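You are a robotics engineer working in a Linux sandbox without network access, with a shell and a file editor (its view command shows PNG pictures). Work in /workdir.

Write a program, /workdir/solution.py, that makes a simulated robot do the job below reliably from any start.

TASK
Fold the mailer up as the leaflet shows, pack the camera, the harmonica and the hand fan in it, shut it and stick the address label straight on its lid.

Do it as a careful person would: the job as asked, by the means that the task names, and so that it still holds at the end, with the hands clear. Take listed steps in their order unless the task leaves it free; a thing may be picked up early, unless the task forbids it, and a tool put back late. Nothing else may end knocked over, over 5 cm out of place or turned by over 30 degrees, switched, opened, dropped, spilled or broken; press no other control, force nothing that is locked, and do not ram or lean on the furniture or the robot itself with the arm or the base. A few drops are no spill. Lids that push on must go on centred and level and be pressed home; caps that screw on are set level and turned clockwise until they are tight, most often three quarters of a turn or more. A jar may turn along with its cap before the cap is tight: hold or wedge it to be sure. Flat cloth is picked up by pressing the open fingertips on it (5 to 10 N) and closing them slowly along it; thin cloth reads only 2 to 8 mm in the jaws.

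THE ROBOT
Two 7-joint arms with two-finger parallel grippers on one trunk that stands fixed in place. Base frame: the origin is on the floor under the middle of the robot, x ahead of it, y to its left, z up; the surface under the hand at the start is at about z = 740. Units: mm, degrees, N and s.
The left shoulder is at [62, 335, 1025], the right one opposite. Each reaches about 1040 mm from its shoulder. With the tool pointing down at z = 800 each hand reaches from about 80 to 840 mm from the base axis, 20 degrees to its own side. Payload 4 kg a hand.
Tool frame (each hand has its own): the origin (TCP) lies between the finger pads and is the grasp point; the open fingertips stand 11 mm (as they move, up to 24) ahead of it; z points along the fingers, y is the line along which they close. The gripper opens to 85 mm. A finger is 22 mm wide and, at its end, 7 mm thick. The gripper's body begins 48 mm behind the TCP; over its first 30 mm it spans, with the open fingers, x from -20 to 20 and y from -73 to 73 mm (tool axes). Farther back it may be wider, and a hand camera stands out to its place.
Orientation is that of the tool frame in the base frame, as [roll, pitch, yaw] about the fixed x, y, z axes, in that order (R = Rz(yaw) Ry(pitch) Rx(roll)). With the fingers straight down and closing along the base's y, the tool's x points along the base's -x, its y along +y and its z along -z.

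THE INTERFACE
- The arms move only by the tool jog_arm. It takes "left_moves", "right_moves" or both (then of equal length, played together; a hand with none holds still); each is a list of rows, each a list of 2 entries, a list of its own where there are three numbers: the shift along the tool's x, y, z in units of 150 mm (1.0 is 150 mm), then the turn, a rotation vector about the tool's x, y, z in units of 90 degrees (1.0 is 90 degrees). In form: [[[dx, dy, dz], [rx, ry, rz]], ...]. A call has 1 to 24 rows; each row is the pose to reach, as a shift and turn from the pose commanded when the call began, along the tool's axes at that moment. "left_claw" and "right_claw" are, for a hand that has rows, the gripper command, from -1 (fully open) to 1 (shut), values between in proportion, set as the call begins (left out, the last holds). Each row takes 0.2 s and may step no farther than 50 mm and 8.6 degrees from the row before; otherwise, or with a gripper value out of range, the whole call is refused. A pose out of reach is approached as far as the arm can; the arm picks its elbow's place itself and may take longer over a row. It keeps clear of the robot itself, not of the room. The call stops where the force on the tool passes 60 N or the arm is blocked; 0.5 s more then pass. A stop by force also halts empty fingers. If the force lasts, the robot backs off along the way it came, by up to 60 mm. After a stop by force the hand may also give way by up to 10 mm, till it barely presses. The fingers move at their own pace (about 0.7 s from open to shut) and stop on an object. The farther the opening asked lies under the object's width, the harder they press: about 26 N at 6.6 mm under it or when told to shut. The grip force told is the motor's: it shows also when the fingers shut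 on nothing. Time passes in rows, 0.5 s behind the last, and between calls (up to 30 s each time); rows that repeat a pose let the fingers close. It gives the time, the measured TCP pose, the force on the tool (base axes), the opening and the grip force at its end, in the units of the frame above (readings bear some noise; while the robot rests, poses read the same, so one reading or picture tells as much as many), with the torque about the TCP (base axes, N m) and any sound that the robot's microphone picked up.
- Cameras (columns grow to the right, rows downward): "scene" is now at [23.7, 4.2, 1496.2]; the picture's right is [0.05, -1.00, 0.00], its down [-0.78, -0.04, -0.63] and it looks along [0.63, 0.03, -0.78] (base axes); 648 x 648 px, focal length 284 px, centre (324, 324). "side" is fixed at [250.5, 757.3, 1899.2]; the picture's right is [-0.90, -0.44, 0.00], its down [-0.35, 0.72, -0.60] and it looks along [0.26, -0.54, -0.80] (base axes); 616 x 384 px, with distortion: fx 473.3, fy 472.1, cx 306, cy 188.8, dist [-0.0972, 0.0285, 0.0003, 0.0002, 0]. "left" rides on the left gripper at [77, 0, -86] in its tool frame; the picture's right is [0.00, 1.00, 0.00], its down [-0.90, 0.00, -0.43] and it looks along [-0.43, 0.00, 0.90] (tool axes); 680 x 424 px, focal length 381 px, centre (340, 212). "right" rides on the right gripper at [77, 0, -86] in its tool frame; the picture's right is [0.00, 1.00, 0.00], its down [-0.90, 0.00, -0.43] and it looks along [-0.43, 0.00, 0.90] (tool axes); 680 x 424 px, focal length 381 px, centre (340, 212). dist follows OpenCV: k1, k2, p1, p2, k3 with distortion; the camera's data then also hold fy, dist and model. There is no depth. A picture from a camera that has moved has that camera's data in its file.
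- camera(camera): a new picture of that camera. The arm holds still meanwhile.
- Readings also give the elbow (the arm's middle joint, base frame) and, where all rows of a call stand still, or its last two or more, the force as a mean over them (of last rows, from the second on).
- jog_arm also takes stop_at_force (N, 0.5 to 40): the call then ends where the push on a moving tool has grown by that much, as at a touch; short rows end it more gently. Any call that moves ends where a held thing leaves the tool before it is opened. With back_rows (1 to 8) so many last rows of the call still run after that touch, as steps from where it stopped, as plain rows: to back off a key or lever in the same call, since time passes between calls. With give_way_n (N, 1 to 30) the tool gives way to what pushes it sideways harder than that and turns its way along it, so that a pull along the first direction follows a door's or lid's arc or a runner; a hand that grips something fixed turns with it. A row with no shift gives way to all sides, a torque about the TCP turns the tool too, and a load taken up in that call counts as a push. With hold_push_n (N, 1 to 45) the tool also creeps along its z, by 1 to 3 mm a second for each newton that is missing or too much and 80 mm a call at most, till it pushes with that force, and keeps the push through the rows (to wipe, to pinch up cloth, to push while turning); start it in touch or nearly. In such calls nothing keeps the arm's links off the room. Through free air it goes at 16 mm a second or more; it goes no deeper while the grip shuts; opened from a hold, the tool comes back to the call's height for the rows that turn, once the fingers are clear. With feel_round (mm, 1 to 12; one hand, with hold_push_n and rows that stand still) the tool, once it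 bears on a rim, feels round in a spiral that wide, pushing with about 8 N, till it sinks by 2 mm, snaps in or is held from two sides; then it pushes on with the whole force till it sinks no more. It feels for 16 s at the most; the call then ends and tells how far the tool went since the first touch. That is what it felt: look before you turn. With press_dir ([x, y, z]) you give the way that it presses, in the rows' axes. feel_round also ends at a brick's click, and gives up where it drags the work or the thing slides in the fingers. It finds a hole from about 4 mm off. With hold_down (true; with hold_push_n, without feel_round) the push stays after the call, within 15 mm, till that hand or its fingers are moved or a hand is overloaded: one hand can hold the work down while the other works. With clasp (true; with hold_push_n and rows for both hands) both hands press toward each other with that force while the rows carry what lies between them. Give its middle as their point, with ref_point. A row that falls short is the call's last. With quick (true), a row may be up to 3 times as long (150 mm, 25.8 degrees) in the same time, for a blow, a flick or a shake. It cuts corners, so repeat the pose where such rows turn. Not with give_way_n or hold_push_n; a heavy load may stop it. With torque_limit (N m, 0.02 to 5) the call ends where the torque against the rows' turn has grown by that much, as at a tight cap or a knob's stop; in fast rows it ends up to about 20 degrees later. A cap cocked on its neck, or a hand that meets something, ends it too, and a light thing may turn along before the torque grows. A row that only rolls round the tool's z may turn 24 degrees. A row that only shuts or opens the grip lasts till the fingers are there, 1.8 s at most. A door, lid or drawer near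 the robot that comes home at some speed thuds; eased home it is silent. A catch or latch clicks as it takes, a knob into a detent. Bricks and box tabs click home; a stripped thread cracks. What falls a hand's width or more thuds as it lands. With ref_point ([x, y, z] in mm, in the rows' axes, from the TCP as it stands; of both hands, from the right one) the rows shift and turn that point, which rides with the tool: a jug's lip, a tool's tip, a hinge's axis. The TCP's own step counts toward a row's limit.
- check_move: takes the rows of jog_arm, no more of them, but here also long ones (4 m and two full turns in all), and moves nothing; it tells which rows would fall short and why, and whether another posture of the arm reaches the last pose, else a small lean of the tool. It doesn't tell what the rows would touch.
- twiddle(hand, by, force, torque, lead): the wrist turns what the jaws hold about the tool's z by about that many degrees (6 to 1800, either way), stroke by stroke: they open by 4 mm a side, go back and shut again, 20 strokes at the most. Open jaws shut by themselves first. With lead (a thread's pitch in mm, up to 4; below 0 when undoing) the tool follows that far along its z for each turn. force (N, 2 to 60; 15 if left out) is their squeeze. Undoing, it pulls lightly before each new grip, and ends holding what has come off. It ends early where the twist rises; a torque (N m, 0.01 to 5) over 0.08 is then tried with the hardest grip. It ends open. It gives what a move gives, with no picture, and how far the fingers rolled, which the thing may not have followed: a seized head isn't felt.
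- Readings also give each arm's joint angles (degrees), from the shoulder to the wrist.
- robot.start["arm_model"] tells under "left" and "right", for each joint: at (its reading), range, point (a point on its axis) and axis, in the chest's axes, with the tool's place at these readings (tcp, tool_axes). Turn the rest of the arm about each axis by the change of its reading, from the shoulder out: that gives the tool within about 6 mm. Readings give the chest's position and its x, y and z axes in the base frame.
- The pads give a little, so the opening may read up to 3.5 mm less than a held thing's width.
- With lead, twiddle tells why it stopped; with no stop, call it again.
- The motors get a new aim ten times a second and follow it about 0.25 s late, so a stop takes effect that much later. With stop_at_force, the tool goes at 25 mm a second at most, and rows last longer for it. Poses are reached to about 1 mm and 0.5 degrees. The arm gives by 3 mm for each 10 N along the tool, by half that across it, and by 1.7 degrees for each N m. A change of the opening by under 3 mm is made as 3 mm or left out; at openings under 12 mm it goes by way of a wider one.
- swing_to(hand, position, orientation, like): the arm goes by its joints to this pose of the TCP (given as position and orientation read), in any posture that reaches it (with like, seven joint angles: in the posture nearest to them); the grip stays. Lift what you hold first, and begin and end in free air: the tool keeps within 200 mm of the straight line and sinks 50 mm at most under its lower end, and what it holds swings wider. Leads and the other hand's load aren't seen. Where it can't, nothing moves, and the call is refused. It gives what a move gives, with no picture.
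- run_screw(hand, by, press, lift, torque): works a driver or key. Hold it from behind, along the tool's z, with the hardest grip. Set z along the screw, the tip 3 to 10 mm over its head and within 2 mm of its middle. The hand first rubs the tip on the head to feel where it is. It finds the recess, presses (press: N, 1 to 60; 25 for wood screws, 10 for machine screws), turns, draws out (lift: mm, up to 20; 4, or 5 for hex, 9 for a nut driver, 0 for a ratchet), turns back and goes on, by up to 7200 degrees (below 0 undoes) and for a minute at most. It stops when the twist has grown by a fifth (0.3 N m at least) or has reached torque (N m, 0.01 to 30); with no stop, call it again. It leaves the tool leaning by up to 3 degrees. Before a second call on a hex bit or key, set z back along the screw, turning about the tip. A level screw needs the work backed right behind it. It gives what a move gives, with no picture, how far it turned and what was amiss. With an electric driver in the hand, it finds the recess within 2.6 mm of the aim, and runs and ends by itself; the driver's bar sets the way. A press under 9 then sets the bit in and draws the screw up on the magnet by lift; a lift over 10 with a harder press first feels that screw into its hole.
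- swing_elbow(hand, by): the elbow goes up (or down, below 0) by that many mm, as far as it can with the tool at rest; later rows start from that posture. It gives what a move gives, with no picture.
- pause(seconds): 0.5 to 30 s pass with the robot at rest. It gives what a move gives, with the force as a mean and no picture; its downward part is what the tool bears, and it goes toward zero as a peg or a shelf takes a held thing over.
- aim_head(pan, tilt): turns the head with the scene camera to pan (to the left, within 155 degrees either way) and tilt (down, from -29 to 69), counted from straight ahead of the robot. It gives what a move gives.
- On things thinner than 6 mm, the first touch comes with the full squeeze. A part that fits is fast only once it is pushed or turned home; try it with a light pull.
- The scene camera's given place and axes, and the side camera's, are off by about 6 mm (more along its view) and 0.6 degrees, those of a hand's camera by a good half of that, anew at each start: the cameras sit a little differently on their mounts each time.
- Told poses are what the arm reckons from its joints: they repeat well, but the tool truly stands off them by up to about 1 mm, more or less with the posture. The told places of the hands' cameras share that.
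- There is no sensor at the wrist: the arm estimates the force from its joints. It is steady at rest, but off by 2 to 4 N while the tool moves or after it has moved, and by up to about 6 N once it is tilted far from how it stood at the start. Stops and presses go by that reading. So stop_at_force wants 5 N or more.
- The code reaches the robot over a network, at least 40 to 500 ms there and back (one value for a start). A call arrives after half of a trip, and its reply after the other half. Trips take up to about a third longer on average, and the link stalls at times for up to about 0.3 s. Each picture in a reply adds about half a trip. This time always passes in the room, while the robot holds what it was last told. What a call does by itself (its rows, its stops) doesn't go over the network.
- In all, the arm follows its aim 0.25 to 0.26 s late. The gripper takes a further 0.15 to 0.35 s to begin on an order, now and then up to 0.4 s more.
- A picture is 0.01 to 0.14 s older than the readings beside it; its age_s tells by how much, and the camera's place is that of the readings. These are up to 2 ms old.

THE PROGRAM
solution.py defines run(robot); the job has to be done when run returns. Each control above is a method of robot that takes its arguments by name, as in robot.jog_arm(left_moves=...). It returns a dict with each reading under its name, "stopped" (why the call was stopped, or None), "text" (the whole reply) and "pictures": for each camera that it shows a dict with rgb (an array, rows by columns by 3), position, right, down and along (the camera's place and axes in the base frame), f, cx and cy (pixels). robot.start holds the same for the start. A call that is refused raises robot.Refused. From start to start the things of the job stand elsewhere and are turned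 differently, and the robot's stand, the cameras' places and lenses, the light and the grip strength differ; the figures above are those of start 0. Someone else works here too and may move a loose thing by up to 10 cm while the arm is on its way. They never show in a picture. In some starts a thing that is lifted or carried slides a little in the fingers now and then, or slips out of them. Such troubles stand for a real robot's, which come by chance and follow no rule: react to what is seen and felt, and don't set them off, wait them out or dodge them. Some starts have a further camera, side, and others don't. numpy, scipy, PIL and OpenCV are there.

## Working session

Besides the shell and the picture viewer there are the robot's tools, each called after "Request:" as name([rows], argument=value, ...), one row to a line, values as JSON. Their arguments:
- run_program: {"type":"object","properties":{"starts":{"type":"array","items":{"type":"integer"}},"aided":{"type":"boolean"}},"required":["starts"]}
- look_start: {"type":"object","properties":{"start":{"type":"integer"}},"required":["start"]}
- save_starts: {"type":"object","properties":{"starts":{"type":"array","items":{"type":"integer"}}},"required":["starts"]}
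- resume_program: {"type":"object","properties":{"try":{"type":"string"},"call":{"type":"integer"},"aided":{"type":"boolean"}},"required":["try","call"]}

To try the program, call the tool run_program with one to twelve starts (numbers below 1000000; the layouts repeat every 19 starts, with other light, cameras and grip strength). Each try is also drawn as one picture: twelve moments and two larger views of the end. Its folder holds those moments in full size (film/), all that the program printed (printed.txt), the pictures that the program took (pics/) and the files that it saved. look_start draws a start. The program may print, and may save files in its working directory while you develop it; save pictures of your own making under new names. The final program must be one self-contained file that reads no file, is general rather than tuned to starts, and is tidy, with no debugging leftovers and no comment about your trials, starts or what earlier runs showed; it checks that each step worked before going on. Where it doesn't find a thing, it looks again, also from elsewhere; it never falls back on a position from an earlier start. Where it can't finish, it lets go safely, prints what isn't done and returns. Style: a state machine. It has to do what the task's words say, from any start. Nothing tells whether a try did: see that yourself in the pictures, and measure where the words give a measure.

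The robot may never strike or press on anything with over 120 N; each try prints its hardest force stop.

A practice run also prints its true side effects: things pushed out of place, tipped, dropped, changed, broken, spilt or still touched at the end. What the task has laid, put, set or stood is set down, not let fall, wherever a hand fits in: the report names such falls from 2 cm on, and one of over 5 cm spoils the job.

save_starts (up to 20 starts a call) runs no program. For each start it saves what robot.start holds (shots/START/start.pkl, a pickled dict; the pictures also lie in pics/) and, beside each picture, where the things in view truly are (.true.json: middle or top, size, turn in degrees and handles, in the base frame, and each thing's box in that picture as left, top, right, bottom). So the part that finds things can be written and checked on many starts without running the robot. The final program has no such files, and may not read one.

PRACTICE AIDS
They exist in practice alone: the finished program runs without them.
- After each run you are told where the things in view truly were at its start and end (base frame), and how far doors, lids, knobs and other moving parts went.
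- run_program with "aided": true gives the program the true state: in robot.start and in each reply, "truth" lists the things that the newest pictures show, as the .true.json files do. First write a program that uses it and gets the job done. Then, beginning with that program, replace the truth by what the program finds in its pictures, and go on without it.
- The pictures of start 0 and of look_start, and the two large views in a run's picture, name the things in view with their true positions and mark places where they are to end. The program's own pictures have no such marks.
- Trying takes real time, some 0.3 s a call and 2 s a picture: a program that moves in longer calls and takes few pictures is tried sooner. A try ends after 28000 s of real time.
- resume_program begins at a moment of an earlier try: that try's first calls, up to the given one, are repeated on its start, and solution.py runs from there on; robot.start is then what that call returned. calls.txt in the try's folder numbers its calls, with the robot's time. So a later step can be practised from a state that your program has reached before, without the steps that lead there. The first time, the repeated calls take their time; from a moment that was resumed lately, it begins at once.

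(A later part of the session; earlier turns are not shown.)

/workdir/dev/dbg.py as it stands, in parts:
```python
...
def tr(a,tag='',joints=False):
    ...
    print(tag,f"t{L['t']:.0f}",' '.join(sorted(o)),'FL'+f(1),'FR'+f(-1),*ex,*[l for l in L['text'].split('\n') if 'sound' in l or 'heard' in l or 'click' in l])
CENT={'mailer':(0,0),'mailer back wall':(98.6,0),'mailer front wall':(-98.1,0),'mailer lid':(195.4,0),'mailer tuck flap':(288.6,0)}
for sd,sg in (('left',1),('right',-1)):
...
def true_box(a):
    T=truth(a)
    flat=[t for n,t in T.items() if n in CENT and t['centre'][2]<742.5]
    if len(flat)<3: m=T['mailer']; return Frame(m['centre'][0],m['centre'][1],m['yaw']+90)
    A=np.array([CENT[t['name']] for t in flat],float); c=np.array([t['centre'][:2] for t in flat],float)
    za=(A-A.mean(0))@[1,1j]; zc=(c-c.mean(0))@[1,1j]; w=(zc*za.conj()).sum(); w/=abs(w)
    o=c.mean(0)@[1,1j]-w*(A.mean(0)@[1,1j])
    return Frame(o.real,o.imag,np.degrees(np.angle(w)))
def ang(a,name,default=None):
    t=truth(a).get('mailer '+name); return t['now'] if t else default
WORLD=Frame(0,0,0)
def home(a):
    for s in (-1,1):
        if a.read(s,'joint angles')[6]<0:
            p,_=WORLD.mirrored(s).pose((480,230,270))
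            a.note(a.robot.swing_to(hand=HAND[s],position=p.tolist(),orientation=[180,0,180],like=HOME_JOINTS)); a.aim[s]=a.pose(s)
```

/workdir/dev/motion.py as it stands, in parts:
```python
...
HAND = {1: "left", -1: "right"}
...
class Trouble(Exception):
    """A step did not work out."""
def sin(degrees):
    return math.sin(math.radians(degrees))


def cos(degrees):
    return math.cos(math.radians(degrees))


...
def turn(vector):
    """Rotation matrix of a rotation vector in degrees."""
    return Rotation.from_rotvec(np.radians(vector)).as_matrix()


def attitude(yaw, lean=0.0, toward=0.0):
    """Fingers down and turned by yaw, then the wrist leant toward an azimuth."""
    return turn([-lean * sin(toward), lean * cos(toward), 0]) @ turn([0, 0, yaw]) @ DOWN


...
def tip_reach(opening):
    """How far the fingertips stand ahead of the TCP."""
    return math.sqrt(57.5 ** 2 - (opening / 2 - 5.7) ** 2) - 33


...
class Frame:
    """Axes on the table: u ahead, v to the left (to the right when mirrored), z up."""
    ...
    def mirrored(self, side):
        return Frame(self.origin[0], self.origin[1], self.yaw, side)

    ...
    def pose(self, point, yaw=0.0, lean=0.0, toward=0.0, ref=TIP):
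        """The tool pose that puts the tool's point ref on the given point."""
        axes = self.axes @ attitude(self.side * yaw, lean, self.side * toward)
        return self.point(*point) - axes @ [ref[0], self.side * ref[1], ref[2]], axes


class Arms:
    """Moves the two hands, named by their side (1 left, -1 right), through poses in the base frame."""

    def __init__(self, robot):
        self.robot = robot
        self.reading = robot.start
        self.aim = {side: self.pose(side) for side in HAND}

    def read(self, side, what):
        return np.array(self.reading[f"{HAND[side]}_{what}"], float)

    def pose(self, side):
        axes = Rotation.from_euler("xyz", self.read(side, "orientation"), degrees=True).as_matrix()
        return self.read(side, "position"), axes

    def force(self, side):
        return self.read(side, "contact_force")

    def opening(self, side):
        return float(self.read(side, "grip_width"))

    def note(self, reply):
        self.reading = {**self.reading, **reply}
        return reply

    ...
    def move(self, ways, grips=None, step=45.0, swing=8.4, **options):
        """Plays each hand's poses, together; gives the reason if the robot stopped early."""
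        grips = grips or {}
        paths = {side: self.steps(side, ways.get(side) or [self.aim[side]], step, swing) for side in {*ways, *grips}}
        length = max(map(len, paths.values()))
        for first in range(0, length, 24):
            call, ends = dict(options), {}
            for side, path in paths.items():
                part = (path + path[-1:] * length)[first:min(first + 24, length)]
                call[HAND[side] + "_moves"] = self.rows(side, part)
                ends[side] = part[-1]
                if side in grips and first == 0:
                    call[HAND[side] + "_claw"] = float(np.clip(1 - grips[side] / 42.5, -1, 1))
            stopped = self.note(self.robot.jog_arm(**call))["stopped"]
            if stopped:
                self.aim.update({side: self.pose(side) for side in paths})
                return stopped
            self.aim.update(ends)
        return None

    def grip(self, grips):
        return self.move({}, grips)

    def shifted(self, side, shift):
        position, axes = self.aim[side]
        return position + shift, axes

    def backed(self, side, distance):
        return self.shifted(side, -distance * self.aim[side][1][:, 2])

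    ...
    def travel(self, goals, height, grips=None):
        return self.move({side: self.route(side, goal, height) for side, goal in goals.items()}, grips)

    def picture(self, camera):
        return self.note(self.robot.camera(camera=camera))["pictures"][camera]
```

```bash
cd /workdir; python3 - <<'E'
import re
s=open('dev/motion.py').read()
s=s.replace('''                self.aim.update({side: self.pose(side) for side in paths})
                return stopped
            self.aim.update(ends)
        return None
''','''                self.aim = {side: self.pose(side) for side in HAND}
                if "stop_at_force" in options:
                    return stopped
                raise Trouble(stopped)
            self.aim.update(ends)
        return None
''')
s=s.replace('''        return self.point(*point) - axes @ [ref[0], self.side * ref[1], ref[2]], axes
''','''        return self.point(*point) - axes @ [ref[0], self.side * ref[1], ref[2]], axes

    def touch(self, spot, yaw, lean=0.0, toward=0.0, gap=0.0):
        """The tool pose in which the shut fingertips touch a face, given as a point and its normal."""
        point, normal = spot
        across = np.abs(normal @ attitude(yaw, lean, toward))[:2] @ [11.0, 7.3]
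        return self.pose(point + normal * (across + gap), yaw, lean, toward)
''')
s=s.replace('''class Arms:''','''# Each panel's parent, the sheet axis (0 is u, 1 is v) that crosses its crease, and the crease's place on that axis.
CREASES = {"front": ("base", 0, -64.0), "back": ("base", 0, 64.0), "lid": ("back", 0, 133.0), "flap": ("lid", 0, 257.3),
           "front_ear": ("front", 1, 100.0), "back_ear": ("back", 1, 100.0), "wing": ("lid", 1, 92.4),
           "outer": ("base", 1, 103.2), "top": ("outer", 1, 172.3), "inner": ("top", 1, 179.2)}


def folded(panel, points, angles):
    """Where points of the flat sheet get to when the creases are bent by these angles."""
    points = np.array(points, float)
    while panel != "base":
        parent, axis, place = CREASES[panel]
        outward = np.eye(3)[axis] * np.sign(place)
        pivot = outward * abs(place) + [0, 0, 1.5]
        points = (points - pivot) @ turn(np.cross(outward, [0, 0, 1]) * angles.get(panel, 0.0)).T + pivot
        panel = parent
    return points


def outside(panel, u, v, **angles):
    """A point on a panel's outer face, and the normal there."""
    point, behind = folded(panel, [(u, v, 0.0), (u, v, 1.0)], angles)
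    return point, point - behind


class Arms:''')
open('dev/motion.py','w').write(s)
E
cat > dev/s1.py <<'E'
SHOULDER={1:np.array([62,335,1025.]),-1:np.array([62,-335,1025.])}
def span(side,pose): return np.linalg.norm(pose[0]-309.5*pose[1][:,2]-SHOULDER[side])
def ease(a,s,want=(0,0,0)):
    lat=a.force(s)-want; lat[2]=0
    a.move({s:[a.shifted(s,0.5*lat)]},step=4)
def front_wall(a,box):
    W=38; V=35
    def arc(F,phi,r,lean,dz=0):
        return F.pose((-64-r*cos(phi)-1.5*sin(phi),V,1.5+r*sin(phi)-1.5*cos(phi)+dz),270,lean,180,(0,-W/2,tip_reach(W)))
    s=min(HAND,key=lambda s:abs(span(s,arc(box.mirrored(s),40,63,25))-430))
    F=box.mirrored(s)
    away=-90+max(0,-s*box.yaw)
    hold=lambda z:F.pose((30,V-15,z),-180+away+90,42,away)
    a.travel({-s:hold(30),s:arc(F,0,73,6.5,30)},120,{s:W,-s:0}); a.picture('scene'); tr(a,'above')
    a.move({-s:[hold(8),hold(-12)],s:[arc(F,0,73,6.5,6),arc(F,0,73,6.5,-4)]},step=6)
    ease(a,-s,F.axes@[5,0,0]); tr(a,'eased')
    a.move({s:[arc(F,0,55.5,6.5,-4),arc(F,0,55.5,6.5),arc(F,6,55.5,6.5)]},step=3); tr(a,'6')
    a.move({s:[arc(F,*k) for k in ((14,55.5,7),(22,56,9),(30,57,12),(38,58,15),(46,59,18))]},step=5); tr(a,'46')
    if ang(a,'front wall',30)<15: raise Trouble('slip')
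    a.move({s:[arc(F,34,70,18),arc(F,30,85,22),arc(F,20,115,30)]},step=15); tr(a,'off')
    push=lambda t,r=55:F.touch(outside('front',-64-r,V,front=t),270,np.interp(t,[45,80],[35,25]),180)
    a.grip({s:0})
    a.move({s:[push(9,85),push(14,60)]},step=15); tr(a,'under')
    a.move({s:[push(t) for t in range(24,137,8)]}); tr(a,'136')
    a.move({s:[push(t) for t in range(142,167,6)]}); tr(a,'166')
    a.move({s:[push(t) for t in range(156,70,-10)]+[push(72,100)]}); tr(a,'rel')
    a.move({-s:[hold(10),hold(90)]})
def park(a,sides=HAND,grips=None,h=150): a.travel({s:WORLD.mirrored(s).pose((450,300,260),25) for s in sides},h,grips)
def pinch_front(F,v,theta,depth=26,side=0):
    r=67.5-depth
    p,R=F.pose((-64,v,1.5+r),90,side,90)
    T=turn(F.axes@[0,theta-90,0]); o=F.point(-64,v,1.5)
    return o+T@(p-o),T@R
def rolled(F,pose,v,deg):
    R=turn(F.axes@[-deg*F.side,0,0]); o=F.point(0,v,0); return o+R@(pose[0]-o),R@pose[1]
def place(a,C):
    park(a,grips={1:50}); a.picture('scene'); tr(a,'parked')
    box=true_box(a); th=ang(a,'front wall',85)
    a.travel({1:pinch_front(box,0,th,-15)},130); a.move({1:[pinch_front(box,0,th)]},step=15); a.grip({1:0}); tr(a,'pinched')
    up=np.array([0,0,3.]); g=pinch_front(C,0,th)
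    a.move({1:[a.shifted(1,up),(g[0]+up,g[1]),g]},step=12,swing=3); tr(a,'moved')
def back_wall(a,C):
    g=a.aim[1]; F=C.mirrored(-1)
    def back(th,v=None):
        k=lambda *y:np.interp(th,[13,60,90,112,128,160],y)
        return F.touch(outside('back',64+k(126,126,126,126,55,55),v or k(88,88,88,88,45,45),back=th),90,k(65,68,60,52,42,15),k(90,72,65,60,55,55))
    a.move({1:[rolled(C,g,247,5),rolled(C,g,247,11)]},step=12)
    a.travel({-1:back(14,v=175)},120,{-1:0})
    a.move({-1:[back(14)]},step=20); tr(a,'under')
    a.move({1:[rolled(C,g,247,5),g]},step=12); tr(a,'lowered')
    a.grip({1:40}); a.move({1:[a.backed(1,55)]})
    hold=lambda z:F.pose((-20,-40,z),0,36,-95)
    a.travel({1:hold(40)},100,{1:0}); a.move({1:[hold(15),hold(-4)]},step=6); ease(a,1); a.picture('scene'); tr(a,'held')
    a.move({-1:[back(t) for t in range(20,61,8)]}); tr(a,'60')
    a.move({-1:[back(t) for t in range(68,101,8)]}); tr(a,'100',1)
    a.move({-1:[back(t) for t in range(92,45,-8)]}); tr(a,'relaxed')
    hold2=lambda z:F.pose((-10,-165,z),0,45,-95)
    a.move({1:[hold(10),hold(45),hold2(45),hold2(14)]}); a.move({1:[hold2(-3)]},step=5); ease(a,1); a.picture('scene'); tr(a,'held2',1)
    a.move({-1:[back(t) for t in range(56,113,8)]}); tr(a,'112')
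    a.move({-1:[back(t) for t in range(116,137,4)]}); tr(a,'136',1)
    a.move({-1:[back(t) for t in range(142,167,6)]}); tr(a,'166',1); a.picture('scene')
    a.move({-1:[back(t) for t in (156,146,136,128,122,116,108,100,92,84,76)]+[back(72,v=200)]}); tr(a,'done')
    a.move({1:[hold2(10),hold2(60)]})
E
cat > dev/r.py <<'E'
def run(robot):
    a=Arms(robot); box=true_box(a); home(a)
    front_wall(a,box)
    C=Frame(470,5,0)
    place(a,C); back_wall(a,C)
    park(a,h=200); a.picture('scene'); tr(a,'parked')
E
cat dev/motion.py dev/dbg.py dev/s1.py dev/r.py > solution.py
```

```text
(no output)
```

Request:
run_program(starts=[18], aided=true)

```text
start 18: the program ran to its end; ended at 95 s after 46 calls; force stops 0; side effects: none; picture: runs/020_start18/film.png
truly, at the start (base frame, mm): mailer middle [478.0, 45.0, 741.0], turned -92.0 degrees; camera middle [452.0, -350.0, 750.0], turned 123.0 degrees; mailer inside top [482.0, 45.0, 743.0], turned -92.0 degrees; harmonica middle [566.0, -276.0, 749.0], turned -61.0 degrees; hand fan middle [787.0, -295.0, 748.0], turned 117.0 degrees; address label middle [469.0, 398.0, 815.0], turned -85.0 degrees; mailer left wall top middle [485.0, 220.0, 741.0], turned to 0.0 degrees (shut 90.0, open 0.0); mailer left outer wall middle [484.0, 183.0, 741.0], turned to 0.0 degrees (shut 90.0, open 0.0); mailer left inner wall middle [487.0, 258.0, 741.0], turned to 0.0 degrees (shut 90.0, open 0.0); mailer right inner wall middle [470.0, -168.0, 741.0], turned to 0.0 degrees (shut 90.0, open 0.0); mailer left back ear middle [580.0, 170.0, 741.0], turned to 0.0 degrees (shut 90.0, open 0.0); mailer right wall top middle [471.0, -131.0, 741.0], turned to 0.0 degrees (shut 90.0, open 0.0); mailer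 left front ear middle [386.0, 177.0, 741.0], turned to -0.0 degrees (shut 90.0, open 0.0); label feeder middle [507.0, 401.0, 777.0], turned -85.0 degrees; mailer right outer wall middle [473.0, -93.0, 741.0], turned to 0.0 degrees (shut 90.0, open 0.0); mailer back wall middle [577.0, 41.0, 741.0], turned to -0.0 degrees (shut 90.0, open 0.0)
truly, at the end (base frame, mm): mailer middle [478.0, 45.0, 741.0], turned -92.0 degrees; camera middle [452.0, -350.0, 750.0], turned 123.0 degrees; mailer inside top [482.0, 45.0, 743.0], turned -92.0 degrees; harmonica middle [566.0, -276.0, 749.0], turned -61.0 degrees; hand fan middle [787.0, -295.0, 748.0], turned 117.0 degrees; address label middle [469.0, 398.0, 815.0], turned -85.0 degrees; mailer right back ear middle [570.0, -87.0, 742.0], turned to 0.0 degrees (shut 90.0, open 0.0); mailer right inner wall middle [470.0, -168.0, 742.0], turned to -0.0 degrees (shut 90.0, open 0.0); mailer left back ear middle [580.0, 170.0, 742.0], turned to 0.0 degrees (shut 90.0, open 0.0); mailer right wall top middle [472.0, -130.0, 742.0], turned to -0.0 degrees (shut 90.0, open 0.0); mailer right lid wing middle [670.0, -80.0, 742.0], turned to 0.0 degrees (shut 90.0, open 0.0); mailer right outer wall middle [473.0, -93.0, 742.0], turned to 0.0 degrees (shut 90.0, open 0.0); mailer left wall top middle [484.0, 221.0, 742.0], turned to 0.0 degrees (shut 90.0, open 0.0); mailer left lid wing middle [678.0, 156.0, 742.0], turned to 0.0 degrees (shut 90.0, open 0.0); mailer left outer wall middle [483.0, 183.0, 742.0], turned to 0.0 degrees (shut 90.0, open 0.0); mailer left inner wall middle [486.0, 258.0, 742.0], turned to -0.0 degrees (shut 90.0, open 0.0)
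truly, parts that move: mailer left wall top turns from 90 (shut) to 0 (open) degrees: 0 at the start, 0 to 0 on the way, 0 at the end; mailer left outer wall turns from 90 (shut) to 0 (open) degrees: 0 at the start, 0 to 0 on the way, 0 at the end; mailer left inner wall turns from 90 (shut) to 0 (open) degrees: 0 at the start, 0 to 0 on the way, -0 at the end; mailer right inner wall turns from 90 (shut) to 0 (open) degrees: 0 at the start, 0 to 0 on the way, -0 at the end; mailer left back ear turns from 90 (shut) to 0 (open) degrees: 0 at the start, 0 to 0 on the way, 0 at the end; mailer right wall top turns from 90 (shut) to 0 (open) degrees: 0 at the start, 0 to 0 on the way, -0 at the end; mailer left front ear turns from 90 (shut) to 0 (open) degrees: -0 at the start, -0 to -0 on the way, 0 at the end; mailer right outer wall turns from 90 (shut) to 0 (open) degrees: 0 at the start, 0 to 0 on the way, 0 at the end
1]
eased t14 M[478,45,741]y-2t0 FL[2,-1,29] FR[-1,-2,10] left OFF 18mm 1deg
6 t16 M[479,45,741]y-2t0 fwall=3 FL[2,-2,30] FR[-15,1,0] left OFF 18mm 2deg right OFF 11mm 1deg
46 t19 M[479,45,741]y-2t0 fwall=40 FL[3,-2,30] FR[-14,0,4] left OFF 18mm 2deg
off t21 M[479,45,741]y-2t0 fwall=15 FL[2,-2,30] FR[-1,-1,0] left OFF 18mm 2deg right OFF 12mm 2deg
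under t23 M[479,45,741]y-2t0 fwall=15 FL[2,-2,30] FR[-1,-1,0] left OFF 18mm 2deg right OFF 45mm 7deg
136 t27 M[479,45,741]y-2t0 fwall=15 FL[2,-1,30] FR[0,0,2] left OFF 18mm 2deg right OFF 31mm 8deg
166 t29 M[479,45,741]y-2t0 fwall=15 FL[2,-1,30] FR[-1,-1,0] left OFF 18mm 1deg right OFF 31mm 8deg
rel t32 M[479,45,741]y-2t0 fwall=15 FL[2,-1,30] FR[0,0,-1] right OFF 38mm 7deg
parked t41 M[478,45,741]y-2t0 fwall=15 FL[-1,-1,-1] FR[-1,2,1] right OFF 27mm 8deg
pinched t49 M[478,45,741]y-2t0 fwall=15 FL[-1,4,0] FR[-1,0,0] left OFF 187mm 41deg l[0,41,-79,144,97,78,-26] right OFF 26mm 8deg
moved t51 M[478,45,741]y-2t0 fwall=15 FL[-1,1,0] FR[-2,1,0] left OFF 180mm 41deg l[15,44,-72,141,93,84,-34] right OFF 26mm 8deg
under t58 M[478,45,741]y-2t0 fwall=15 FL[-3,3,1] FR[-1,-3,1] left OFF 168mm 41deg right OFF 20mm 8deg
lowered t60 M[478,45,741]y-2t0 fwall=15 FL[0,2,1] FR[-1,-3,1] left OFF 180mm 41deg l[16,44,-72,141,93,83,-34] right OFF 20mm 8deg
held t70 M[478,45,741]y-2t0 FL[-1,0,-1] FR[-1,-3,0] left OFF 142mm 41deg right OFF 20mm 8deg
60 t72 M[478,45,741]y-2t0 fwall=15 FL[-1,0,-1] FR[-1,-3,1] left OFF 141mm 41deg right OFF 10mm 7deg
100 t74 M[478,45,741]y-2t0 fwall=15 FL[0,0,-1] FR[-1,-3,2] left OFF 141mm 41deg l[-16,78,-85,70,47,99,128] right OFF 15mm 7deg r[-1,58,-2,69,-46,91,102]
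relaxed t76 M[478,45,741]y-2t0 fwall=15 FL[0,0,-1] FR[0,-4,-1] left OFF 141mm 41deg right OFF 10mm 7deg
held2 t80 M[478,45,741]y-2t0 FL[-1,0,3] FR[0,-4,0] left OFF 174mm 41deg l[-27,77,-85,59,43,106,144] right OFF 11mm 7deg r[-7,73,-7,55,-54,90,109]
112 t83 M[478,45,741]y-2t0 FL[-2,0,2] FR[-1,-3,0] left OFF 174mm 41deg right OFF 19mm 8deg
136 t85 M[478,45,741]y-2t0 fwall=15 FL[-1,0,1] FR[1,-2,2] left OFF 174mm 41deg l[-27,77,-85,59,43,106,144] right OFF 23mm 8deg r[14,55,3,75,-37,76,93]
166 t87 M[478,45,741]y-2t0 fwall=15 FL[-1,0,1] FR[0,-1,2] left OFF 174mm 41deg l[-27,77,-85,59,43,106,144] right OFF 28mm 7deg r[30,47,10,86,-29,60,84]
done t91 M[478,45,741]y-2t0 FL[-1,0,0] FR[0,-2,2] left OFF 174mm 41deg right OFF 9mm 8deg
parked t95 M[478,45,741]y-2t0 FL[-1,-1,0] FR[-2,-4,1] left OFF 168mm 44deg l[-4,62,-32,28,2,117,164] right OFF 183mm 94deg
```

```bash
cd /workdir; grep -n "short\|reach" runs/020_start18/calls.txt | head -5; sed -n 8,12p runs/020_start18/calls.txt | cut -c1-300
python3 - <<'E'
s=open('dev/motion.py').read()
s=s.replace('''            self.aim.update(ends)
        return None
''','''            self.aim.update(ends)
            for side in paths:
                if self.fell_short(side):
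                    self.aim[side] = self.pose(side)
                    print(self.reading["text"][:400])
                    raise Trouble(f"the {HAND[side]} hand fell short")
        return None

    def fell_short(self, side):
        (position, axes), (aim, aim_axes) = self.pose(side), self.aim[side]
        load = np.linalg.norm(self.force(side))
        twist = math.degrees(Rotation.from_matrix(axes.T @ aim_axes).magnitude())
        return np.linalg.norm(position - aim) > 5 + 0.8 * load or twist > 3 + 0.15 * load
''')
open('dev/motion.py','w').write(s)
E
cat > dev/s1.py <<'E'
def ease(a,s,want=(0,0,0)):
    lat=a.force(s)-want; lat[2]=0
    a.move({s:[a.shifted(s,0.5*lat)]},step=4)
def pinch_front(F,v,theta,depth=27,side=0):
    p,R=F.pose((-64,v,69-depth),90,side,90)
    T=turn(F.axes@[0,theta-90,0]); o=F.point(-64,v,1.5)
    return o+T@(p-o),T@R
def front_wall(a,F):
    V=35
    def arc(phi,r,lean,W=38,up=0,dz=0):
        return F.pose((-64-r*cos(phi)-1.5*sin(phi),V,1.5+r*sin(phi)-1.5*cos(phi)+dz),90,lean,180,(0,W/2,tip_reach(W)-up))
    away=-90+max(0,-F.yaw)
    hold=lambda z:F.pose((35,V-15,z),away-90,42,away)
    a.travel({-1:hold(30),1:arc(0,73,6.5,dz=30)},120,{1:38,-1:0}); a.picture('scene'); tr(a,'above')
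    a.move({-1:[hold(8),hold(-12)],1:[arc(0,73,6.5,dz=6),arc(0,73,6.5,dz=-4)]},step=6)
    ease(a,-1,F.axes@[5,0,0]); tr(a,'eased')
    a.move({1:[arc(0,55.5,6.5,dz=-4),arc(0,55.5,6.5),arc(6,55.5,6.5)]},step=3); tr(a,'6')
    a.move({1:[arc(*k) for k in ((14,55.5,7),(22,56,9),(30,57,11),(38,58,12),(46,59,12))]},step=5); tr(a,'46')
    if ang(a,'front wall',30)<15: raise Trouble('slip')
    a.move({1:[arc(34,70,12),arc(26,80,12)]},step=15)
    a.grip({1:60}); tr(a,'off')
    a.move({1:[arc(15,76,12,60,15),arc(15,61,12,60,15)]},step=6); tr(a,'again')
    a.move({1:[arc(p,r,l,60,15) for p,r,l in ((25,61,12),(35,62,10),(45,63,7),(55,65,3))]+[pinch_front(F,V,90)]},step=6); tr(a,'64')
    a.grip({1:0}); tr(a,'pinched'); print(a.opening(1))
    a.move({-1:[hold(10),hold(90)]})
def park(a,sides=HAND,grips=None,h=150): a.travel({s:WORLD.mirrored(s).pose((450,300,260),25) for s in sides},h,grips)
def rolled(F,pose,v,deg):
    R=turn(F.axes@[-deg*F.side,0,0]); o=F.point(0,v,0); return o+R@(pose[0]-o),R@pose[1]
def place(a,C):
    park(a,[-1])
    up=np.array([0,0,3.]); g=pinch_front(C,35,90)
    a.move({1:[a.shifted(1,up),(g[0]+up,g[1]),g]},step=12,swing=3); tr(a,'moved')
    a.move({1:[pinch_front(C,35,t) for t in range(97,133,7)]}); tr(a,'132',1)
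    a.move({1:[pinch_front(C,35,t) for t in range(124,67,-8)]}); tr(a,'68',1)
def back_wall(a,C):
    g=a.aim[1]; F=C.mirrored(-1)
    def back(th,v=None):
        k=lambda *y:np.interp(th,[13,60,90,112,128,160],y)
        return F.touch(outside('back',64+k(126,126,126,126,55,55),v or k(88,88,88,88,45,45),back=th),90,k(65,68,60,52,42,15),k(90,72,65,60,55,55))
    a.move({1:[rolled(C,g,247,5),rolled(C,g,247,11)]},step=12)
    a.travel({-1:back(14,v=175)},120,{-1:0})
    a.move({-1:[back(14)]},step=20); tr(a,'under')
    a.move({1:[rolled(C,g,247,5),g]},step=12); tr(a,'lowered')
    a.grip({1:40}); a.move({1:[a.backed(1,55)]})
    hold=lambda z:F.pose((-20,-40,z),0,36,-95)
    a.travel({1:hold(40)},100,{1:0}); a.move({1:[hold(15),hold(-4)]},step=6); ease(a,1); a.picture('scene'); tr(a,'held')
    a.move({-1:[back(t) for t in range(20,61,8)]}); tr(a,'60')
    a.move({-1:[back(t) for t in range(68,101,8)]}); tr(a,'100',1)
    a.move({-1:[back(t) for t in range(92,43,-8)]}); tr(a,'relaxed')
    hold2=lambda z:F.pose((-10,-165,z),0,45,-95)
    a.move({1:[hold(10),hold(45),hold2(45),hold2(14)]}); a.move({1:[hold2(-3)]},step=5); ease(a,1); a.picture('scene'); tr(a,'held2',1)
    a.move({-1:[back(t) for t in range(56,113,8)]}); tr(a,'112')
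    a.move({-1:[back(t) for t in range(116,137,4)]}); tr(a,'136',1)
    a.move({-1:[back(t) for t in range(142,167,6)]}); tr(a,'166',1); a.picture('scene')
    a.move({-1:[back(t) for t in (156,146,136,128,122,116,108,100,92,84,76)]+[back(72,v=200)]}); tr(a,'done')
    a.move({1:[hold2(10),hold2(60)]})
E
cat dev/motion.py dev/dbg.py dev/s1.py dev/r.py > solution.py
```

```text
8 21.0 s jog_arm
9 22.5 s jog_arm
10 23.3 s jog_arm
11 27.0 s jog_arm
12 28.7 s jog_arm
```

Request:
run_program(starts=[18], aided=true)

```text
start 18: the program ran to its end; ended at 83 s after 42 calls; force stops 0; side effects: none; picture: runs/021_start18/film.png
truly, at the start (base frame, mm): mailer middle [478.0, 45.0, 741.0], turned -92.0 degrees; camera middle [452.0, -350.0, 750.0], turned 123.0 degrees; mailer inside top [482.0, 45.0, 743.0], turned -92.0 degrees; harmonica middle [566.0, -276.0, 749.0], turned -61.0 degrees; hand fan middle [787.0, -295.0, 748.0], turned 117.0 degrees; address label middle [469.0, 398.0, 815.0], turned -85.0 degrees; mailer left wall top middle [485.0, 220.0, 741.0], turned to 0.0 degrees (shut 90.0, open 0.0); mailer left outer wall middle [484.0, 183.0, 741.0], turned to 0.0 degrees (shut 90.0, open 0.0); mailer left inner wall middle [487.0, 258.0, 741.0], turned to 0.0 degrees (shut 90.0, open 0.0); mailer right inner wall middle [470.0, -168.0, 741.0], turned to 0.0 degrees (shut 90.0, open 0.0); mailer left back ear middle [580.0, 170.0, 741.0], turned to 0.0 degrees (shut 90.0, open 0.0); mailer right wall top middle [471.0, -131.0, 741.0], turned to 0.0 degrees (shut 90.0, open 0.0); mailer left front ear middle [386.0, 177.0, 741.0], turned to -0.0 degrees (shut 90.0, open 0.0); label feeder middle [507.0, 401.0, 777.0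], turned -85.0 degrees; mailer right outer wall middle [473.0, -93.0, 741.0], turned to 0.0 degrees (shut 90.0, open 0.0); mailer back wall middle [577.0, 41.0, 741.0], turned to -0.0 degrees (shut 90.0, open 0.0)
truly, at the end (base frame, mm): mailer middle [464.0, 21.0, 741.0], turned -88.0 degrees; camera middle [452.0, -350.0, 750.0], turned 123.0 degrees; mailer inside top [468.0, 21.0, 743.0], turned -88.0 degrees; harmonica middle [567.0, -278.0, 749.0], turned -60.0 degrees; hand fan middle [787.0, -295.0, 748.0], turned 117.0 degrees; address label middle [469.0, 398.0, 815.0], turned -85.0 degrees; mailer left lid wing middle [562.0, 144.0, 868.0], turned to 1.1 degrees (shut 90.0, open 0.0); label feeder middle [507.0, 401.0, 777.0], turned -85.0 degrees; mailer right lid wing middle [568.0, -92.0, 869.0], turned to 11.6 degrees (shut 90.0, open 0.0); mailer left inner wall middle [455.0, 234.0, 743.0], turned to 1.1 degrees (shut 90.0, open 0.0); mailer left wall top middle [456.0, 197.0, 742.0], turned to 1.0 degrees (shut 90.0, open 0.0); mailer left back ear middle [535.0, 153.0, 772.0], turned to -4.3 degrees (shut 90.0, open 0.0); mailer right inner wall middle [473.0, -192.0, 742.0], turned to -0.0 degrees (shut 90.0, open 0.0); mailer left front ear middle [381.0, 147.0, 772.0], turned to 0.2 degrees (shut 90.0, open 0.0); mailer left outer wall middle [458.0, 159.0, 741.0], turned to -0.0 degrees (shut 90.0, open 0.0); mailer tuck flap middle [595.0, 27.0, 956.0], turned to 0.0 degrees (shut 90.0, open 0.0)
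truly, parts that move: mailer left wall top turns from 90 (shut) to 0 (open) degrees: 0 at the start, -0.1 to 1.5 on the way, 1 at the end; mailer left outer wall turns from 90 (shut) to 0 (open) degrees: 0 at the start, -0.1 to 1.9 on the way, -0 at the end; mailer left inner wall turns from 90 (shut) to 0 (open) degrees: 0 at the start, 0 to 1.1 on the way, 1.1 at the end; mailer right inner wall turns from 90 (shut) to 0 (open) degrees: 0 at the start, 0 to 0 on the way, -0 at the end; mailer left back ear turns from 90 (shut) to 0 (open) degrees: 0 at the start, -11.6 to 0.2 on the way, -4.3 at the end; mailer right wall top turns from 90 (shut) to 0 (open) degrees: 0 at the start, 0 to 0 on the way, 0 at the end; mailer left front ear turns from 90 (shut) to 0 (open) degrees: -0 at the start, -0 to 0.2 on the way, 0.2 at the end; mailer right outer wall turns from 90 (shut) to 0 (open) degrees: 0 at the start, -0.1 to 0.3 on the way, 0 at the end
above t7 M[478,45,741]y-2t0 FL[0,0,0] FR[0,-1,1]
eased t11 M[478,45,741]y-2t0 FL[-2,2,10] FR[4,1,27] right OFF 19mm 1deg
6 t14 M[480,45,741]y-3t0 fwall=3 FL[-13,1,-2] FR[5,1,27] right OFF 19mm 2deg
46 t16 M[480,45,741]y-3t0 fwall=38 FL[-14,1,3] FR[5,1,26] right OFF 19mm 2deg
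off t19 M[480,45,741]y-3t0 fwall=14 FL[2,0,-1] FR[4,1,27] right OFF 19mm 2deg
again t21 M[480,45,741]y-3t0 fwall=13 FL[-9,0,3] FR[4,1,27] right OFF 19mm 2deg
64 t24 M[480,45,741]y-3t0 fwall=60 FL[-5,0,-3] FR[4,1,27] right OFF 19mm 2deg
pinched t26 M[480,45,741]y-3t0 fwall=88 FL[0,0,1] FR[4,0,27] right OFF 19mm 2deg
3.2
moved t34 M[471,5,741]y0t0 fwall=89 FL[-1,1,4] FR[-2,0,1]
132 t36 M[470,6,741]y0t0 fwall=131 FL[-2,-1,3] FR[-2,1,1] l[18,70,-21,51,0,96,57] r[-44,29,-74,94,29,78,120]
68 t39 M[471,7,742]y0t0 fwall=68 FL[0,2,3] FR[-2,1,1] l[69,33,20,124,32,11,5] r[-44,29,-74,94,29,78,120]
under t46 Lout=2 M[471,14,782]y1t11 fwall=64 FL[-2,2,0] FR[1,-6,1]
lowered t48 M[471,9,755]y2t12 Rwing=5 fwall=79 FL[0,4,3] FR[-2,-6,0]
held t58 M[473,12,741]y3t0 Rwing=27 bwall=12 fwall=65 lid=3 FL[1,2,18] FR[-1,-5,-1]
60 t60 M[475,14,742]y5t0 Rwing=24 bwall=60 fwall=65 lid=5 FL[2,3,17] FR[2,-7,-1]
100 t62 M[475,14,741]y5t0 Rwing=16 bwall=101 fwall=65 lid=5 FL[2,3,18] FR[1,-1,2] l[-20,60,-50,117,58,7,116] r[-25,71,-58,72,0,70,76]
relaxed t64 M[475,14,741]y5t0 Rwing=14 bwall=54 fwall=65 lid=2 FL[2,3,18] FR[-1,-2,1]
held2 t68 M[466,21,742]y3t0 Rwing=12 bwall=46 FL[-1,0,20] FR[0,-4,1] l[-52,80,-68,116,55,27,144] r[-25,86,-62,57,-1,68,92]
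112 t70 Lout=2 M[466,21,745]y3t2 Rwing=19 lid=4 FL[-1,0,20] FR[1,-2,0]
136 t72 M[466,21,741]y3t0 Rwing=12 bwall=133 FL[-1,-1,20] FR[1,0,3] l[-52,80,-68,116,55,27,144] r[-9,64,-47,78,9,58,64]
166 t74 Lbear=-10 M[465,21,741]y3t0 Rbear=-9 Rwing=12 bwall=143 FL[-1,0,20] FR[7,-2,29] l[-52,80,-68,116,55,27,144] right OFF 20mm 1deg r[3,51,-36,88,18,48,49]
done t78 Lbear=-4 M[464,21,741]y2t0 Rbear=-4 Rwing=12 bwall=72 FL[-2,0,20] FR[-1,-2,2]
parked t83 Lbear=-4 M[464,21,741]y2t0 Rwing=12 FL[0,0,-1] FR[-2,-1,0]
```

```bash
cd /workdir; ls runs/021_start18/pics runs/021_start18/film; cat dev/mont.py; cat runs/021_start18/calls.txt | tail -12; grep -o '"name": "mailer back wall"[^}]*}' shots/18/pics/000_scene.true.json | head -2; python3 -c "
import json;d=json.load(open('/workdir/shots/18/pics/000_scene.true.json'));print([t for t in (d if isinstance(d,list) else d['things']) if 'back wall' in t['name'] or 'front wall' in t['name']])"
```

```text
runs/021_start18/film:
00_0s.png
01_8s.png
02_14s.png
03_24s.png
04_39s.png
05_44s.png
06_57s.png
07_58s.png
08_68s.png
09_74s.png
10_79s.png
11_83s.png

runs/021_start18/pics:
000_left.json
000_left.png
000_right.json
000_right.png
000_scene.json
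000_scene.png
000_side.json
000_side.png
004_scene.json
004_scene.png
036_scene.json
036_scene.png
044_scene.json
044_scene.png
049_scene.json
049_scene.png
054_scene.json
054_scene.png
import sys
from PIL import Image, ImageDraw
def mont(files,out,cols=2,scale=1.0,flip=False):
    ims=[Image.open(f).convert('RGB') for f in files]
    if flip: ims=[m.rotate(180) for m in ims]
    w=int(max(m.width for m in ims)*scale); h=int(max(m.height for m in ims)*scale)
    W=Image.new('RGB',(w*cols,h*((len(ims)+cols-1)//cols)))
    for i,(m,f) in enumerate(zip(ims,files)):
        m=m.resize((int(m.width*scale),int(m.height*scale)),Image.LANCZOS); ImageDraw.Draw(m).text((3,3),f.split('/')[-1],fill=(255,255,0))
        W.paste(m,((i%cols)*w,(i//cols)*h))
    W.save(out)
if __name__=='__main__':
    mont(sys.argv[5:],sys.argv[1],int(sys.argv[2]),float(sys.argv[3]),sys.argv[4]=='1')
31 65.5 s jog_arm
32 67.0 s jog_arm
33 67.8 s jog_arm
34 68.0 s camera
35 70.4 s jog_arm
36 72.3 s jog_arm
37 74.0 s jog_arm
38 74.2 s camera
39 78.1 s jog_arm
40 79.4 s jog_arm
41 83.1 s jog_arm
42 83.3 s camera
"name": "mailer back wall", "centre": [577.0, 41.0, 741.0], "moves": "turns", "axis": [-0.04, -1.0, 0.0], "pivot": [542.0, 42.0, 741.0], "now": -0.0, "shut_open": [90.0, 0.0], "box": [286, 280, 353, 301]}
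[{'name': 'mailer back wall', 'centre': [577.0, 41.0, 741.0], 'moves': 'turns', 'axis': [-0.04, -1.0, 0.0], 'pivot': [542.0, 42.0, 741.0], 'now': -0.0, 'shut_open': [90.0, 0.0], 'box': [286, 280, 353, 301]}]
```

View /workdir/runs/021_start18/film.png

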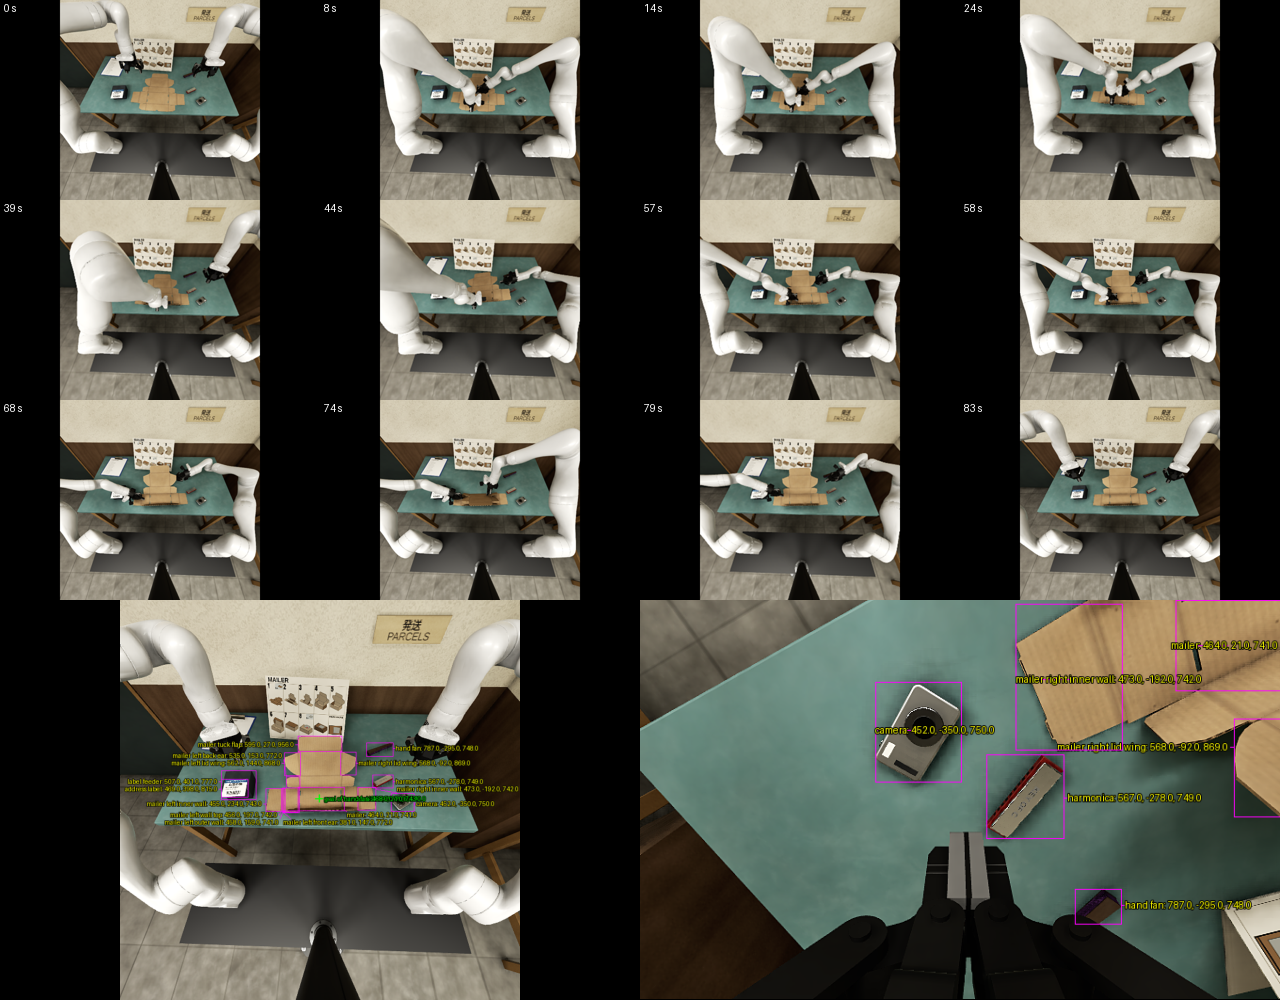

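```bash
cd /workdir; cat > dev/r.py <<'E'
def run(robot):
    a=Arms(robot); a.picture('scene')
    C=Frame(465,21,3); F=C.mirrored(-1)
    def back(th,v=None):
        k=lambda *y:np.interp(th,[13,60,90,112,128,160],y)
        return F.touch(outside('back',64+k(126,126,126,126,55,55),v or k(88,88,88,88,45,45),back=th),90,k(65,68,60,52,42,15),k(90,72,65,60,55,55))
    def back2(th): return F.touch(outside('back',64+55,45,back=th),90,np.interp(th,[70,128],[62,42]),np.interp(th,[70,128],[25,55]))
    a.move({-1:[back2(134)]}); tr(a,'134'); print(a.read(-1,'moment'))
    def mean(): a.note(robot.pause(seconds=1)); return a.force(-1).round(1)
    for t in (138,142): a.move({-1:[back2(t)]}); tr(a,f'{t} {mean()}')
    a.note(robot.pause(seconds=25)); tr(a,f'held {mean()}')
    for t in (130,115,100,90,80,70): a.move({-1:[back2(t)]}); tr(a,f'{t} {mean()}')
    for k in range(2):
        a.move({-1:[back2(t) for t in (80,90,100,110,120,130,142,130,120,110,100,90,80,70)]}); tr(a,f'cycle {mean()}')
    a.note(robot.pause(seconds=20)); tr(a,'later')
E
cat dev/motion.py dev/dbg.py dev/r.py > solution.py
```

```text
(no output)
```

Request:
resume_program(try="021_start18", call=36, aided=true)

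```text
start 18: the program crashed; ended at 118 s after 17 calls; force stops 0; side effects: return box back is still touched; return box left side is still touched; picture: runs/022_start18/film.png
truly, at the start (base frame, mm): mailer middle [478.0, 45.0, 741.0], turned -92.0 degrees; camera middle [452.0, -350.0, 750.0], turned 123.0 degrees; mailer inside top [482.0, 45.0, 743.0], turned -92.0 degrees; harmonica middle [566.0, -276.0, 749.0], turned -61.0 degrees; hand fan middle [787.0, -295.0, 748.0], turned 117.0 degrees; address label middle [469.0, 398.0, 815.0], turned -85.0 degrees; mailer left wall top middle [485.0, 220.0, 741.0], turned to 0.0 degrees (shut 90.0, open 0.0); mailer left outer wall middle [484.0, 183.0, 741.0], turned to 0.0 degrees (shut 90.0, open 0.0); mailer left inner wall middle [487.0, 258.0, 741.0], turned to 0.0 degrees (shut 90.0, open 0.0); mailer right inner wall middle [470.0, -168.0, 741.0], turned to 0.0 degrees (shut 90.0, open 0.0); mailer left back ear middle [580.0, 170.0, 741.0], turned to 0.0 degrees (shut 90.0, open 0.0); mailer right wall top middle [471.0, -131.0, 741.0], turned to 0.0 degrees (shut 90.0, open 0.0); mailer left front ear middle [386.0, 177.0, 741.0], turned to -0.0 degrees (shut 90.0, open 0.0); label feeder middle [507.0, 401.0, 777.0], turned -85.0 degrees; mailer right outer wall middle [473.0, -93.0, 741.0], turned to 0.0 degrees (shut 90.0, open 0.0); mailer back wall middle [577.0, 41.0, 741.0], turned to -0.0 degrees (shut 90.0, open 0.0)
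truly, at the end (base frame, mm): mailer middle [465.0, 21.0, 741.0], turned -87.0 degrees; camera middle [452.0, -350.0, 750.0], turned 123.0 degrees; mailer inside top [469.0, 21.0, 743.0], turned -87.0 degrees; harmonica middle [567.0, -278.0, 749.0], turned -60.0 degrees; hand fan middle [787.0, -295.0, 748.0], turned 117.0 degrees; address label middle [469.0, 398.0, 815.0], turned -85.0 degrees; mailer left wall top middle [456.0, 197.0, 741.0], turned to 1.0 degrees (shut 90.0, open 0.0); mailer left outer wall middle [458.0, 159.0, 741.0], turned to -0.1 degrees (shut 90.0, open 0.0); mailer left inner wall middle [455.0, 234.0, 743.0], turned to 1.0 degrees (shut 90.0, open 0.0); mailer back wall middle [530.0, 24.0, 776.0], turned to 87.9 degrees (shut 90.0, open 0.0); mailer left back ear middle [524.0, 153.0, 775.0], turned to -0.8 degrees (shut 90.0, open 0.0); mailer right back ear middle [536.0, -104.0, 775.0], turned to -0.8 degrees (shut 90.0, open 0.0); mailer left front ear middle [381.0, 146.0, 772.0], turned to 0.2 degrees (shut 90.0, open 0.0); mailer lid middle [533.0, 24.0, 873.0], turned to 0.8 degrees (shut 90.0, open 0.0); mailer right lid wing middle [533.0, -93.0, 874.0], turned to 11.6 degrees (shut 90.0, open 0.0); mailer left lid wing middle [527.0, 142.0, 874.0], turned to 1.1 degrees (shut 90.0, open 0.0)
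truly, parts that move: mailer left wall top turns from 90 (shut) to 0 (open) degrees: 0 at the start, -0.1 to 1.5 on the way, 1 at the end; mailer left outer wall turns from 90 (shut) to 0 (open) degrees: 0 at the start, -0.1 to 1.9 on the way, -0.1 at the end; mailer left inner wall turns from 90 (shut) to 0 (open) degrees: 0 at the start, 0 to 1.1 on the way, 1 at the end; mailer right inner wall turns from 90 (shut) to 0 (open) degrees: 0 at the start, 0 to 0 on the way, -0 at the end; mailer left back ear turns from 90 (shut) to 0 (open) degrees: 0 at the start, -5.7 to 0.2 on the way, -0.8 at the end; mailer right wall top turns from 90 (shut) to 0 (open) degrees: 0 at the start, 0 to 0 on the way, -0 at the end; mailer left front ear turns from 90 (shut) to 0 (open) degrees: -0 at the start, -0 to 0.2 on the way, 0.2 at the end; mailer right outer wall turns from 90 (shut) to 0 (open) degrees: 0 at the start, -0.1 to 0.3 on the way, -0 at the end
134 t74 M[466,21,741]y3t0 Rwing=12 bwall=133 FL[-1,0,20] FR[1,-2,2]
[-0.12 -0.05 -0.11]
138 [ 1.8 -1.8  4.5] t76 Lbear=-2 M[466,21,741]y3t0 Rbear=-2 Rwing=12 bwall=136 FL[-1,0,20] FR[2,-2,4]
142 [ 2.7 -1.7  4.5] t79 Lbear=-5 M[465,21,741]y3t0 Rbear=-5 Rwing=12 bwall=138 FL[-2,0,20] FR[3,-2,4]
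held [ 1.4 -2.   5.2] t106 Lbear=-6 M[465,21,741]y3t0 Rbear=-6 Rwing=12 bwall=138 FL[-2,0,21] FR[1,-2,5]
130 [ 0.4 -1.6  1.9] t109 M[465,21,741]y3t0 Rwing=12 bwall=128 FL[-2,0,20] FR[0,-2,2]
115 [ 0.2 -0.7  2.4] t111 M[465,21,741]y3t0 Rwing=12 bwall=112 FL[-2,0,20] FR[0,-1,2]
100 [-0.8 -1.3  2.7] t114 M[465,21,741]y3t0 Rwing=12 bwall=98 FL[-2,0,21] FR[-1,-1,3]
90 [-0.2 -1.2  2.2] t117 M[465,21,741]y3t0 Rwing=12 bwall=88 FL[-2,0,20] FR[0,-1,2] r[8,90,-47,13,3,114,67]
t: 117.7
left_position: [458.0, 187.4, 762.9]
left_orientation: [-134.4, 3.8, -178.4]
left_contact_force: [-1.9, 0.1, 20.3]
left_moment: [-0.21, -0.06, 0.27]
left_grip_width: 0.0
left_gripper_force: 23.5
left_joint angles: [-52.8, 80.8, -68.3, 116.7, 55.4, 27.6, 144.1]
left_elbow: [302.9, 665.9, 1098.1]
right_position: [556.4, -31.8, 810.1]
right_orientation: [-130.2, -28.0, 79.9]
right_contact_fo
Traceback (most recent call last):
  File "solution.py", line 262, in run
    for t in (130,115,100,90,80,70): a.move({-1:[back2(t)]}); tr(a,f'{t} {mean()}')
                                     ~~~~~~^^^^^^^^^^^^^^^^^
  File "solution.py", line 175, in move
    raise Trouble(f"the {HAND[side]} hand fell short")
<run_path>.Trouble: the right hand fell short
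```

```bash
cd /workdir; tail -3 runs/022_start18/calls.txt; sed -i 's/print(self.reading\["text"\]\[:400\])/print(self.reading["text"][-300:])/' dev/motion.py
cat > dev/s2.py <<'E'
def hold_front(a,C,s,theta):
    H=C.mirrored(s)
    a.travel({s:pinch_front(H,50,theta,-15,30)},130,{s:40}); a.move({s:[pinch_front(H,50,theta,27,30)]},step=15); a.grip({s:0})
    a.move({s:[pinch_front(H,50,90,27,30)]},swing=5)
def let_go(a,s):
    a.grip({s:45}); a.move({s:[a.backed(s,70)]})
def ears(a,F,thb):
    s=F.side
    def orbit(wall,theta,e,gap=0):
        sign=1 if wall=='back' else -1
        lean=np.interp(e,[30,140],[50,10]) if sign>0 else 15
        return F.touch(outside(wall+'_ear',sign*102,144,**{wall:theta,wall+'_ear':e}),0,lean,90,gap)
    p=orbit('back',thb,0,10); pre=(p[0]-45*p[1][:,2],p[1])
    a.travel({s:pre},170,{s:0}); a.move({s:[p]},step=20); a.picture('scene'); tr(a,'back ear start',1)
    a.move({s:[orbit('back',thb,e) for e in range(0,156,11)]}); tr(a,'back ear 154',1)
    a.move({s:[orbit('back',thb,e) for e in range(140,60,-14)]}); a.move({s:[a.shifted(s,[0,0,60])]}); tr(a,'rel')
    a.travel({s:orbit('front',90,0,10)},100); tr(a,'front ear start')
    a.move({s:[orbit('front',90,e) for e in range(0,156,11)]}); tr(a,'front ear 154',1)
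    a.move({s:[orbit('front',90,e) for e in range(140,60,-14)]}); a.move({s:[a.shifted(s,[0,0,70])]}); a.picture(HAND[s]); tr(a,'rel')
def crease_side(a,F):
    h=-F.side; g=a.aim[h]
    def roll(deg):
        R=turn(F.axes@[-deg*F.side,0,0]); o=F.point(0,103.2,1.5); return o+R@(g[0]-o),R@g[1]
    a.move({h:[roll(d) for d in range(7,57,7)]}); a.picture('scene'); tr(a,'rolled',1)
    a.move({h:[roll(d) for d in range(49,-1,-7)]}); tr(a,'back')
def side_wall(a,F,rest):
    s=F.side
    def push(t,r=125,gap=0): return F.touch(outside('inner',0,103.2+r,outer=t),0,np.interp(t,[40,90],[40,15]),90,gap)
    a.travel({s:push(rest-8,165)},110,{s:0}); a.move({s:[push(rest-4)]},step=20); a.picture('scene'); tr(a,'under',1)
    a.move({s:[push(t) for t in np.linspace(rest,90,10)]}); tr(a,'90')
    def over(b,W=56):
        spot,n=outside('inner',0,179.2+np.interp(b,[0,90],[49,46]),outer=91,top=b/2,inner=b/2)
        return F.pose(spot,0,np.interp(b,[20,60],[15,0]),90,(0,-W/2-7.3,tip_reach(W)))
    a.grip({s:56}); tr(a,'opened')
    a.move({s:[over(b) for b in range(30,91,10)]},step=8); a.picture('scene'); tr(a,'over')
    for b in (15,28,40,52,62,72,80):
        r=np.interp(b,[0,90],[42,33]); v=96.3-r*cos(b)-1.5*sin(b); z=70.6-r*sin(b)+1.5*cos(b); W=105.5-v
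        a.move({s:[F.pose((0,v,z),0,0,0,(0,-W/2,tip_reach(W)))]},{s:W},step=4); tr(a,f'b{b} W{W:.0f}/{a.opening(s):.0f}')
    a.move({s:[F.pose((0,99.7,38),0)]},{s:0},step=2); tr(a,f'shut {a.opening(s)}')
    a.grip({s:30}); tr(a,'open'); a.move({s:[a.shifted(s,[0,0,110])]}); a.picture(HAND[s]); tr(a,'up')
E
cat > dev/r.py <<'E'
def run(robot):
    a=Arms(robot)
    a.move({-1:[a.shifted(-1,[40,-100,30]),a.shifted(-1,[40,-170,60])]}); a.move({1:[a.shifted(1,[0,0,70])]})
    park(a,h=200); a.picture('scene'); tr(a,'parked')
    C=true_box(a); thb=ang(a,'back wall',72)
    hold_front(a,C,1,ang(a,'front wall',65)); tr(a,'hold front',1)
    ears(a,C.mirrored(-1),thb)
    park(a,[-1],h=200)
    crease_side(a,C.mirrored(-1))
    side_wall(a,C.mirrored(-1),ang(a,'right outer wall',20))
E
cat dev/motion.py dev/dbg.py dev/s1.py dev/s2.py dev/r.py > solution.py
```

```text
51 115.2 s jog_arm
52 116.8 s pause
53 117.7 s jog_arm
```

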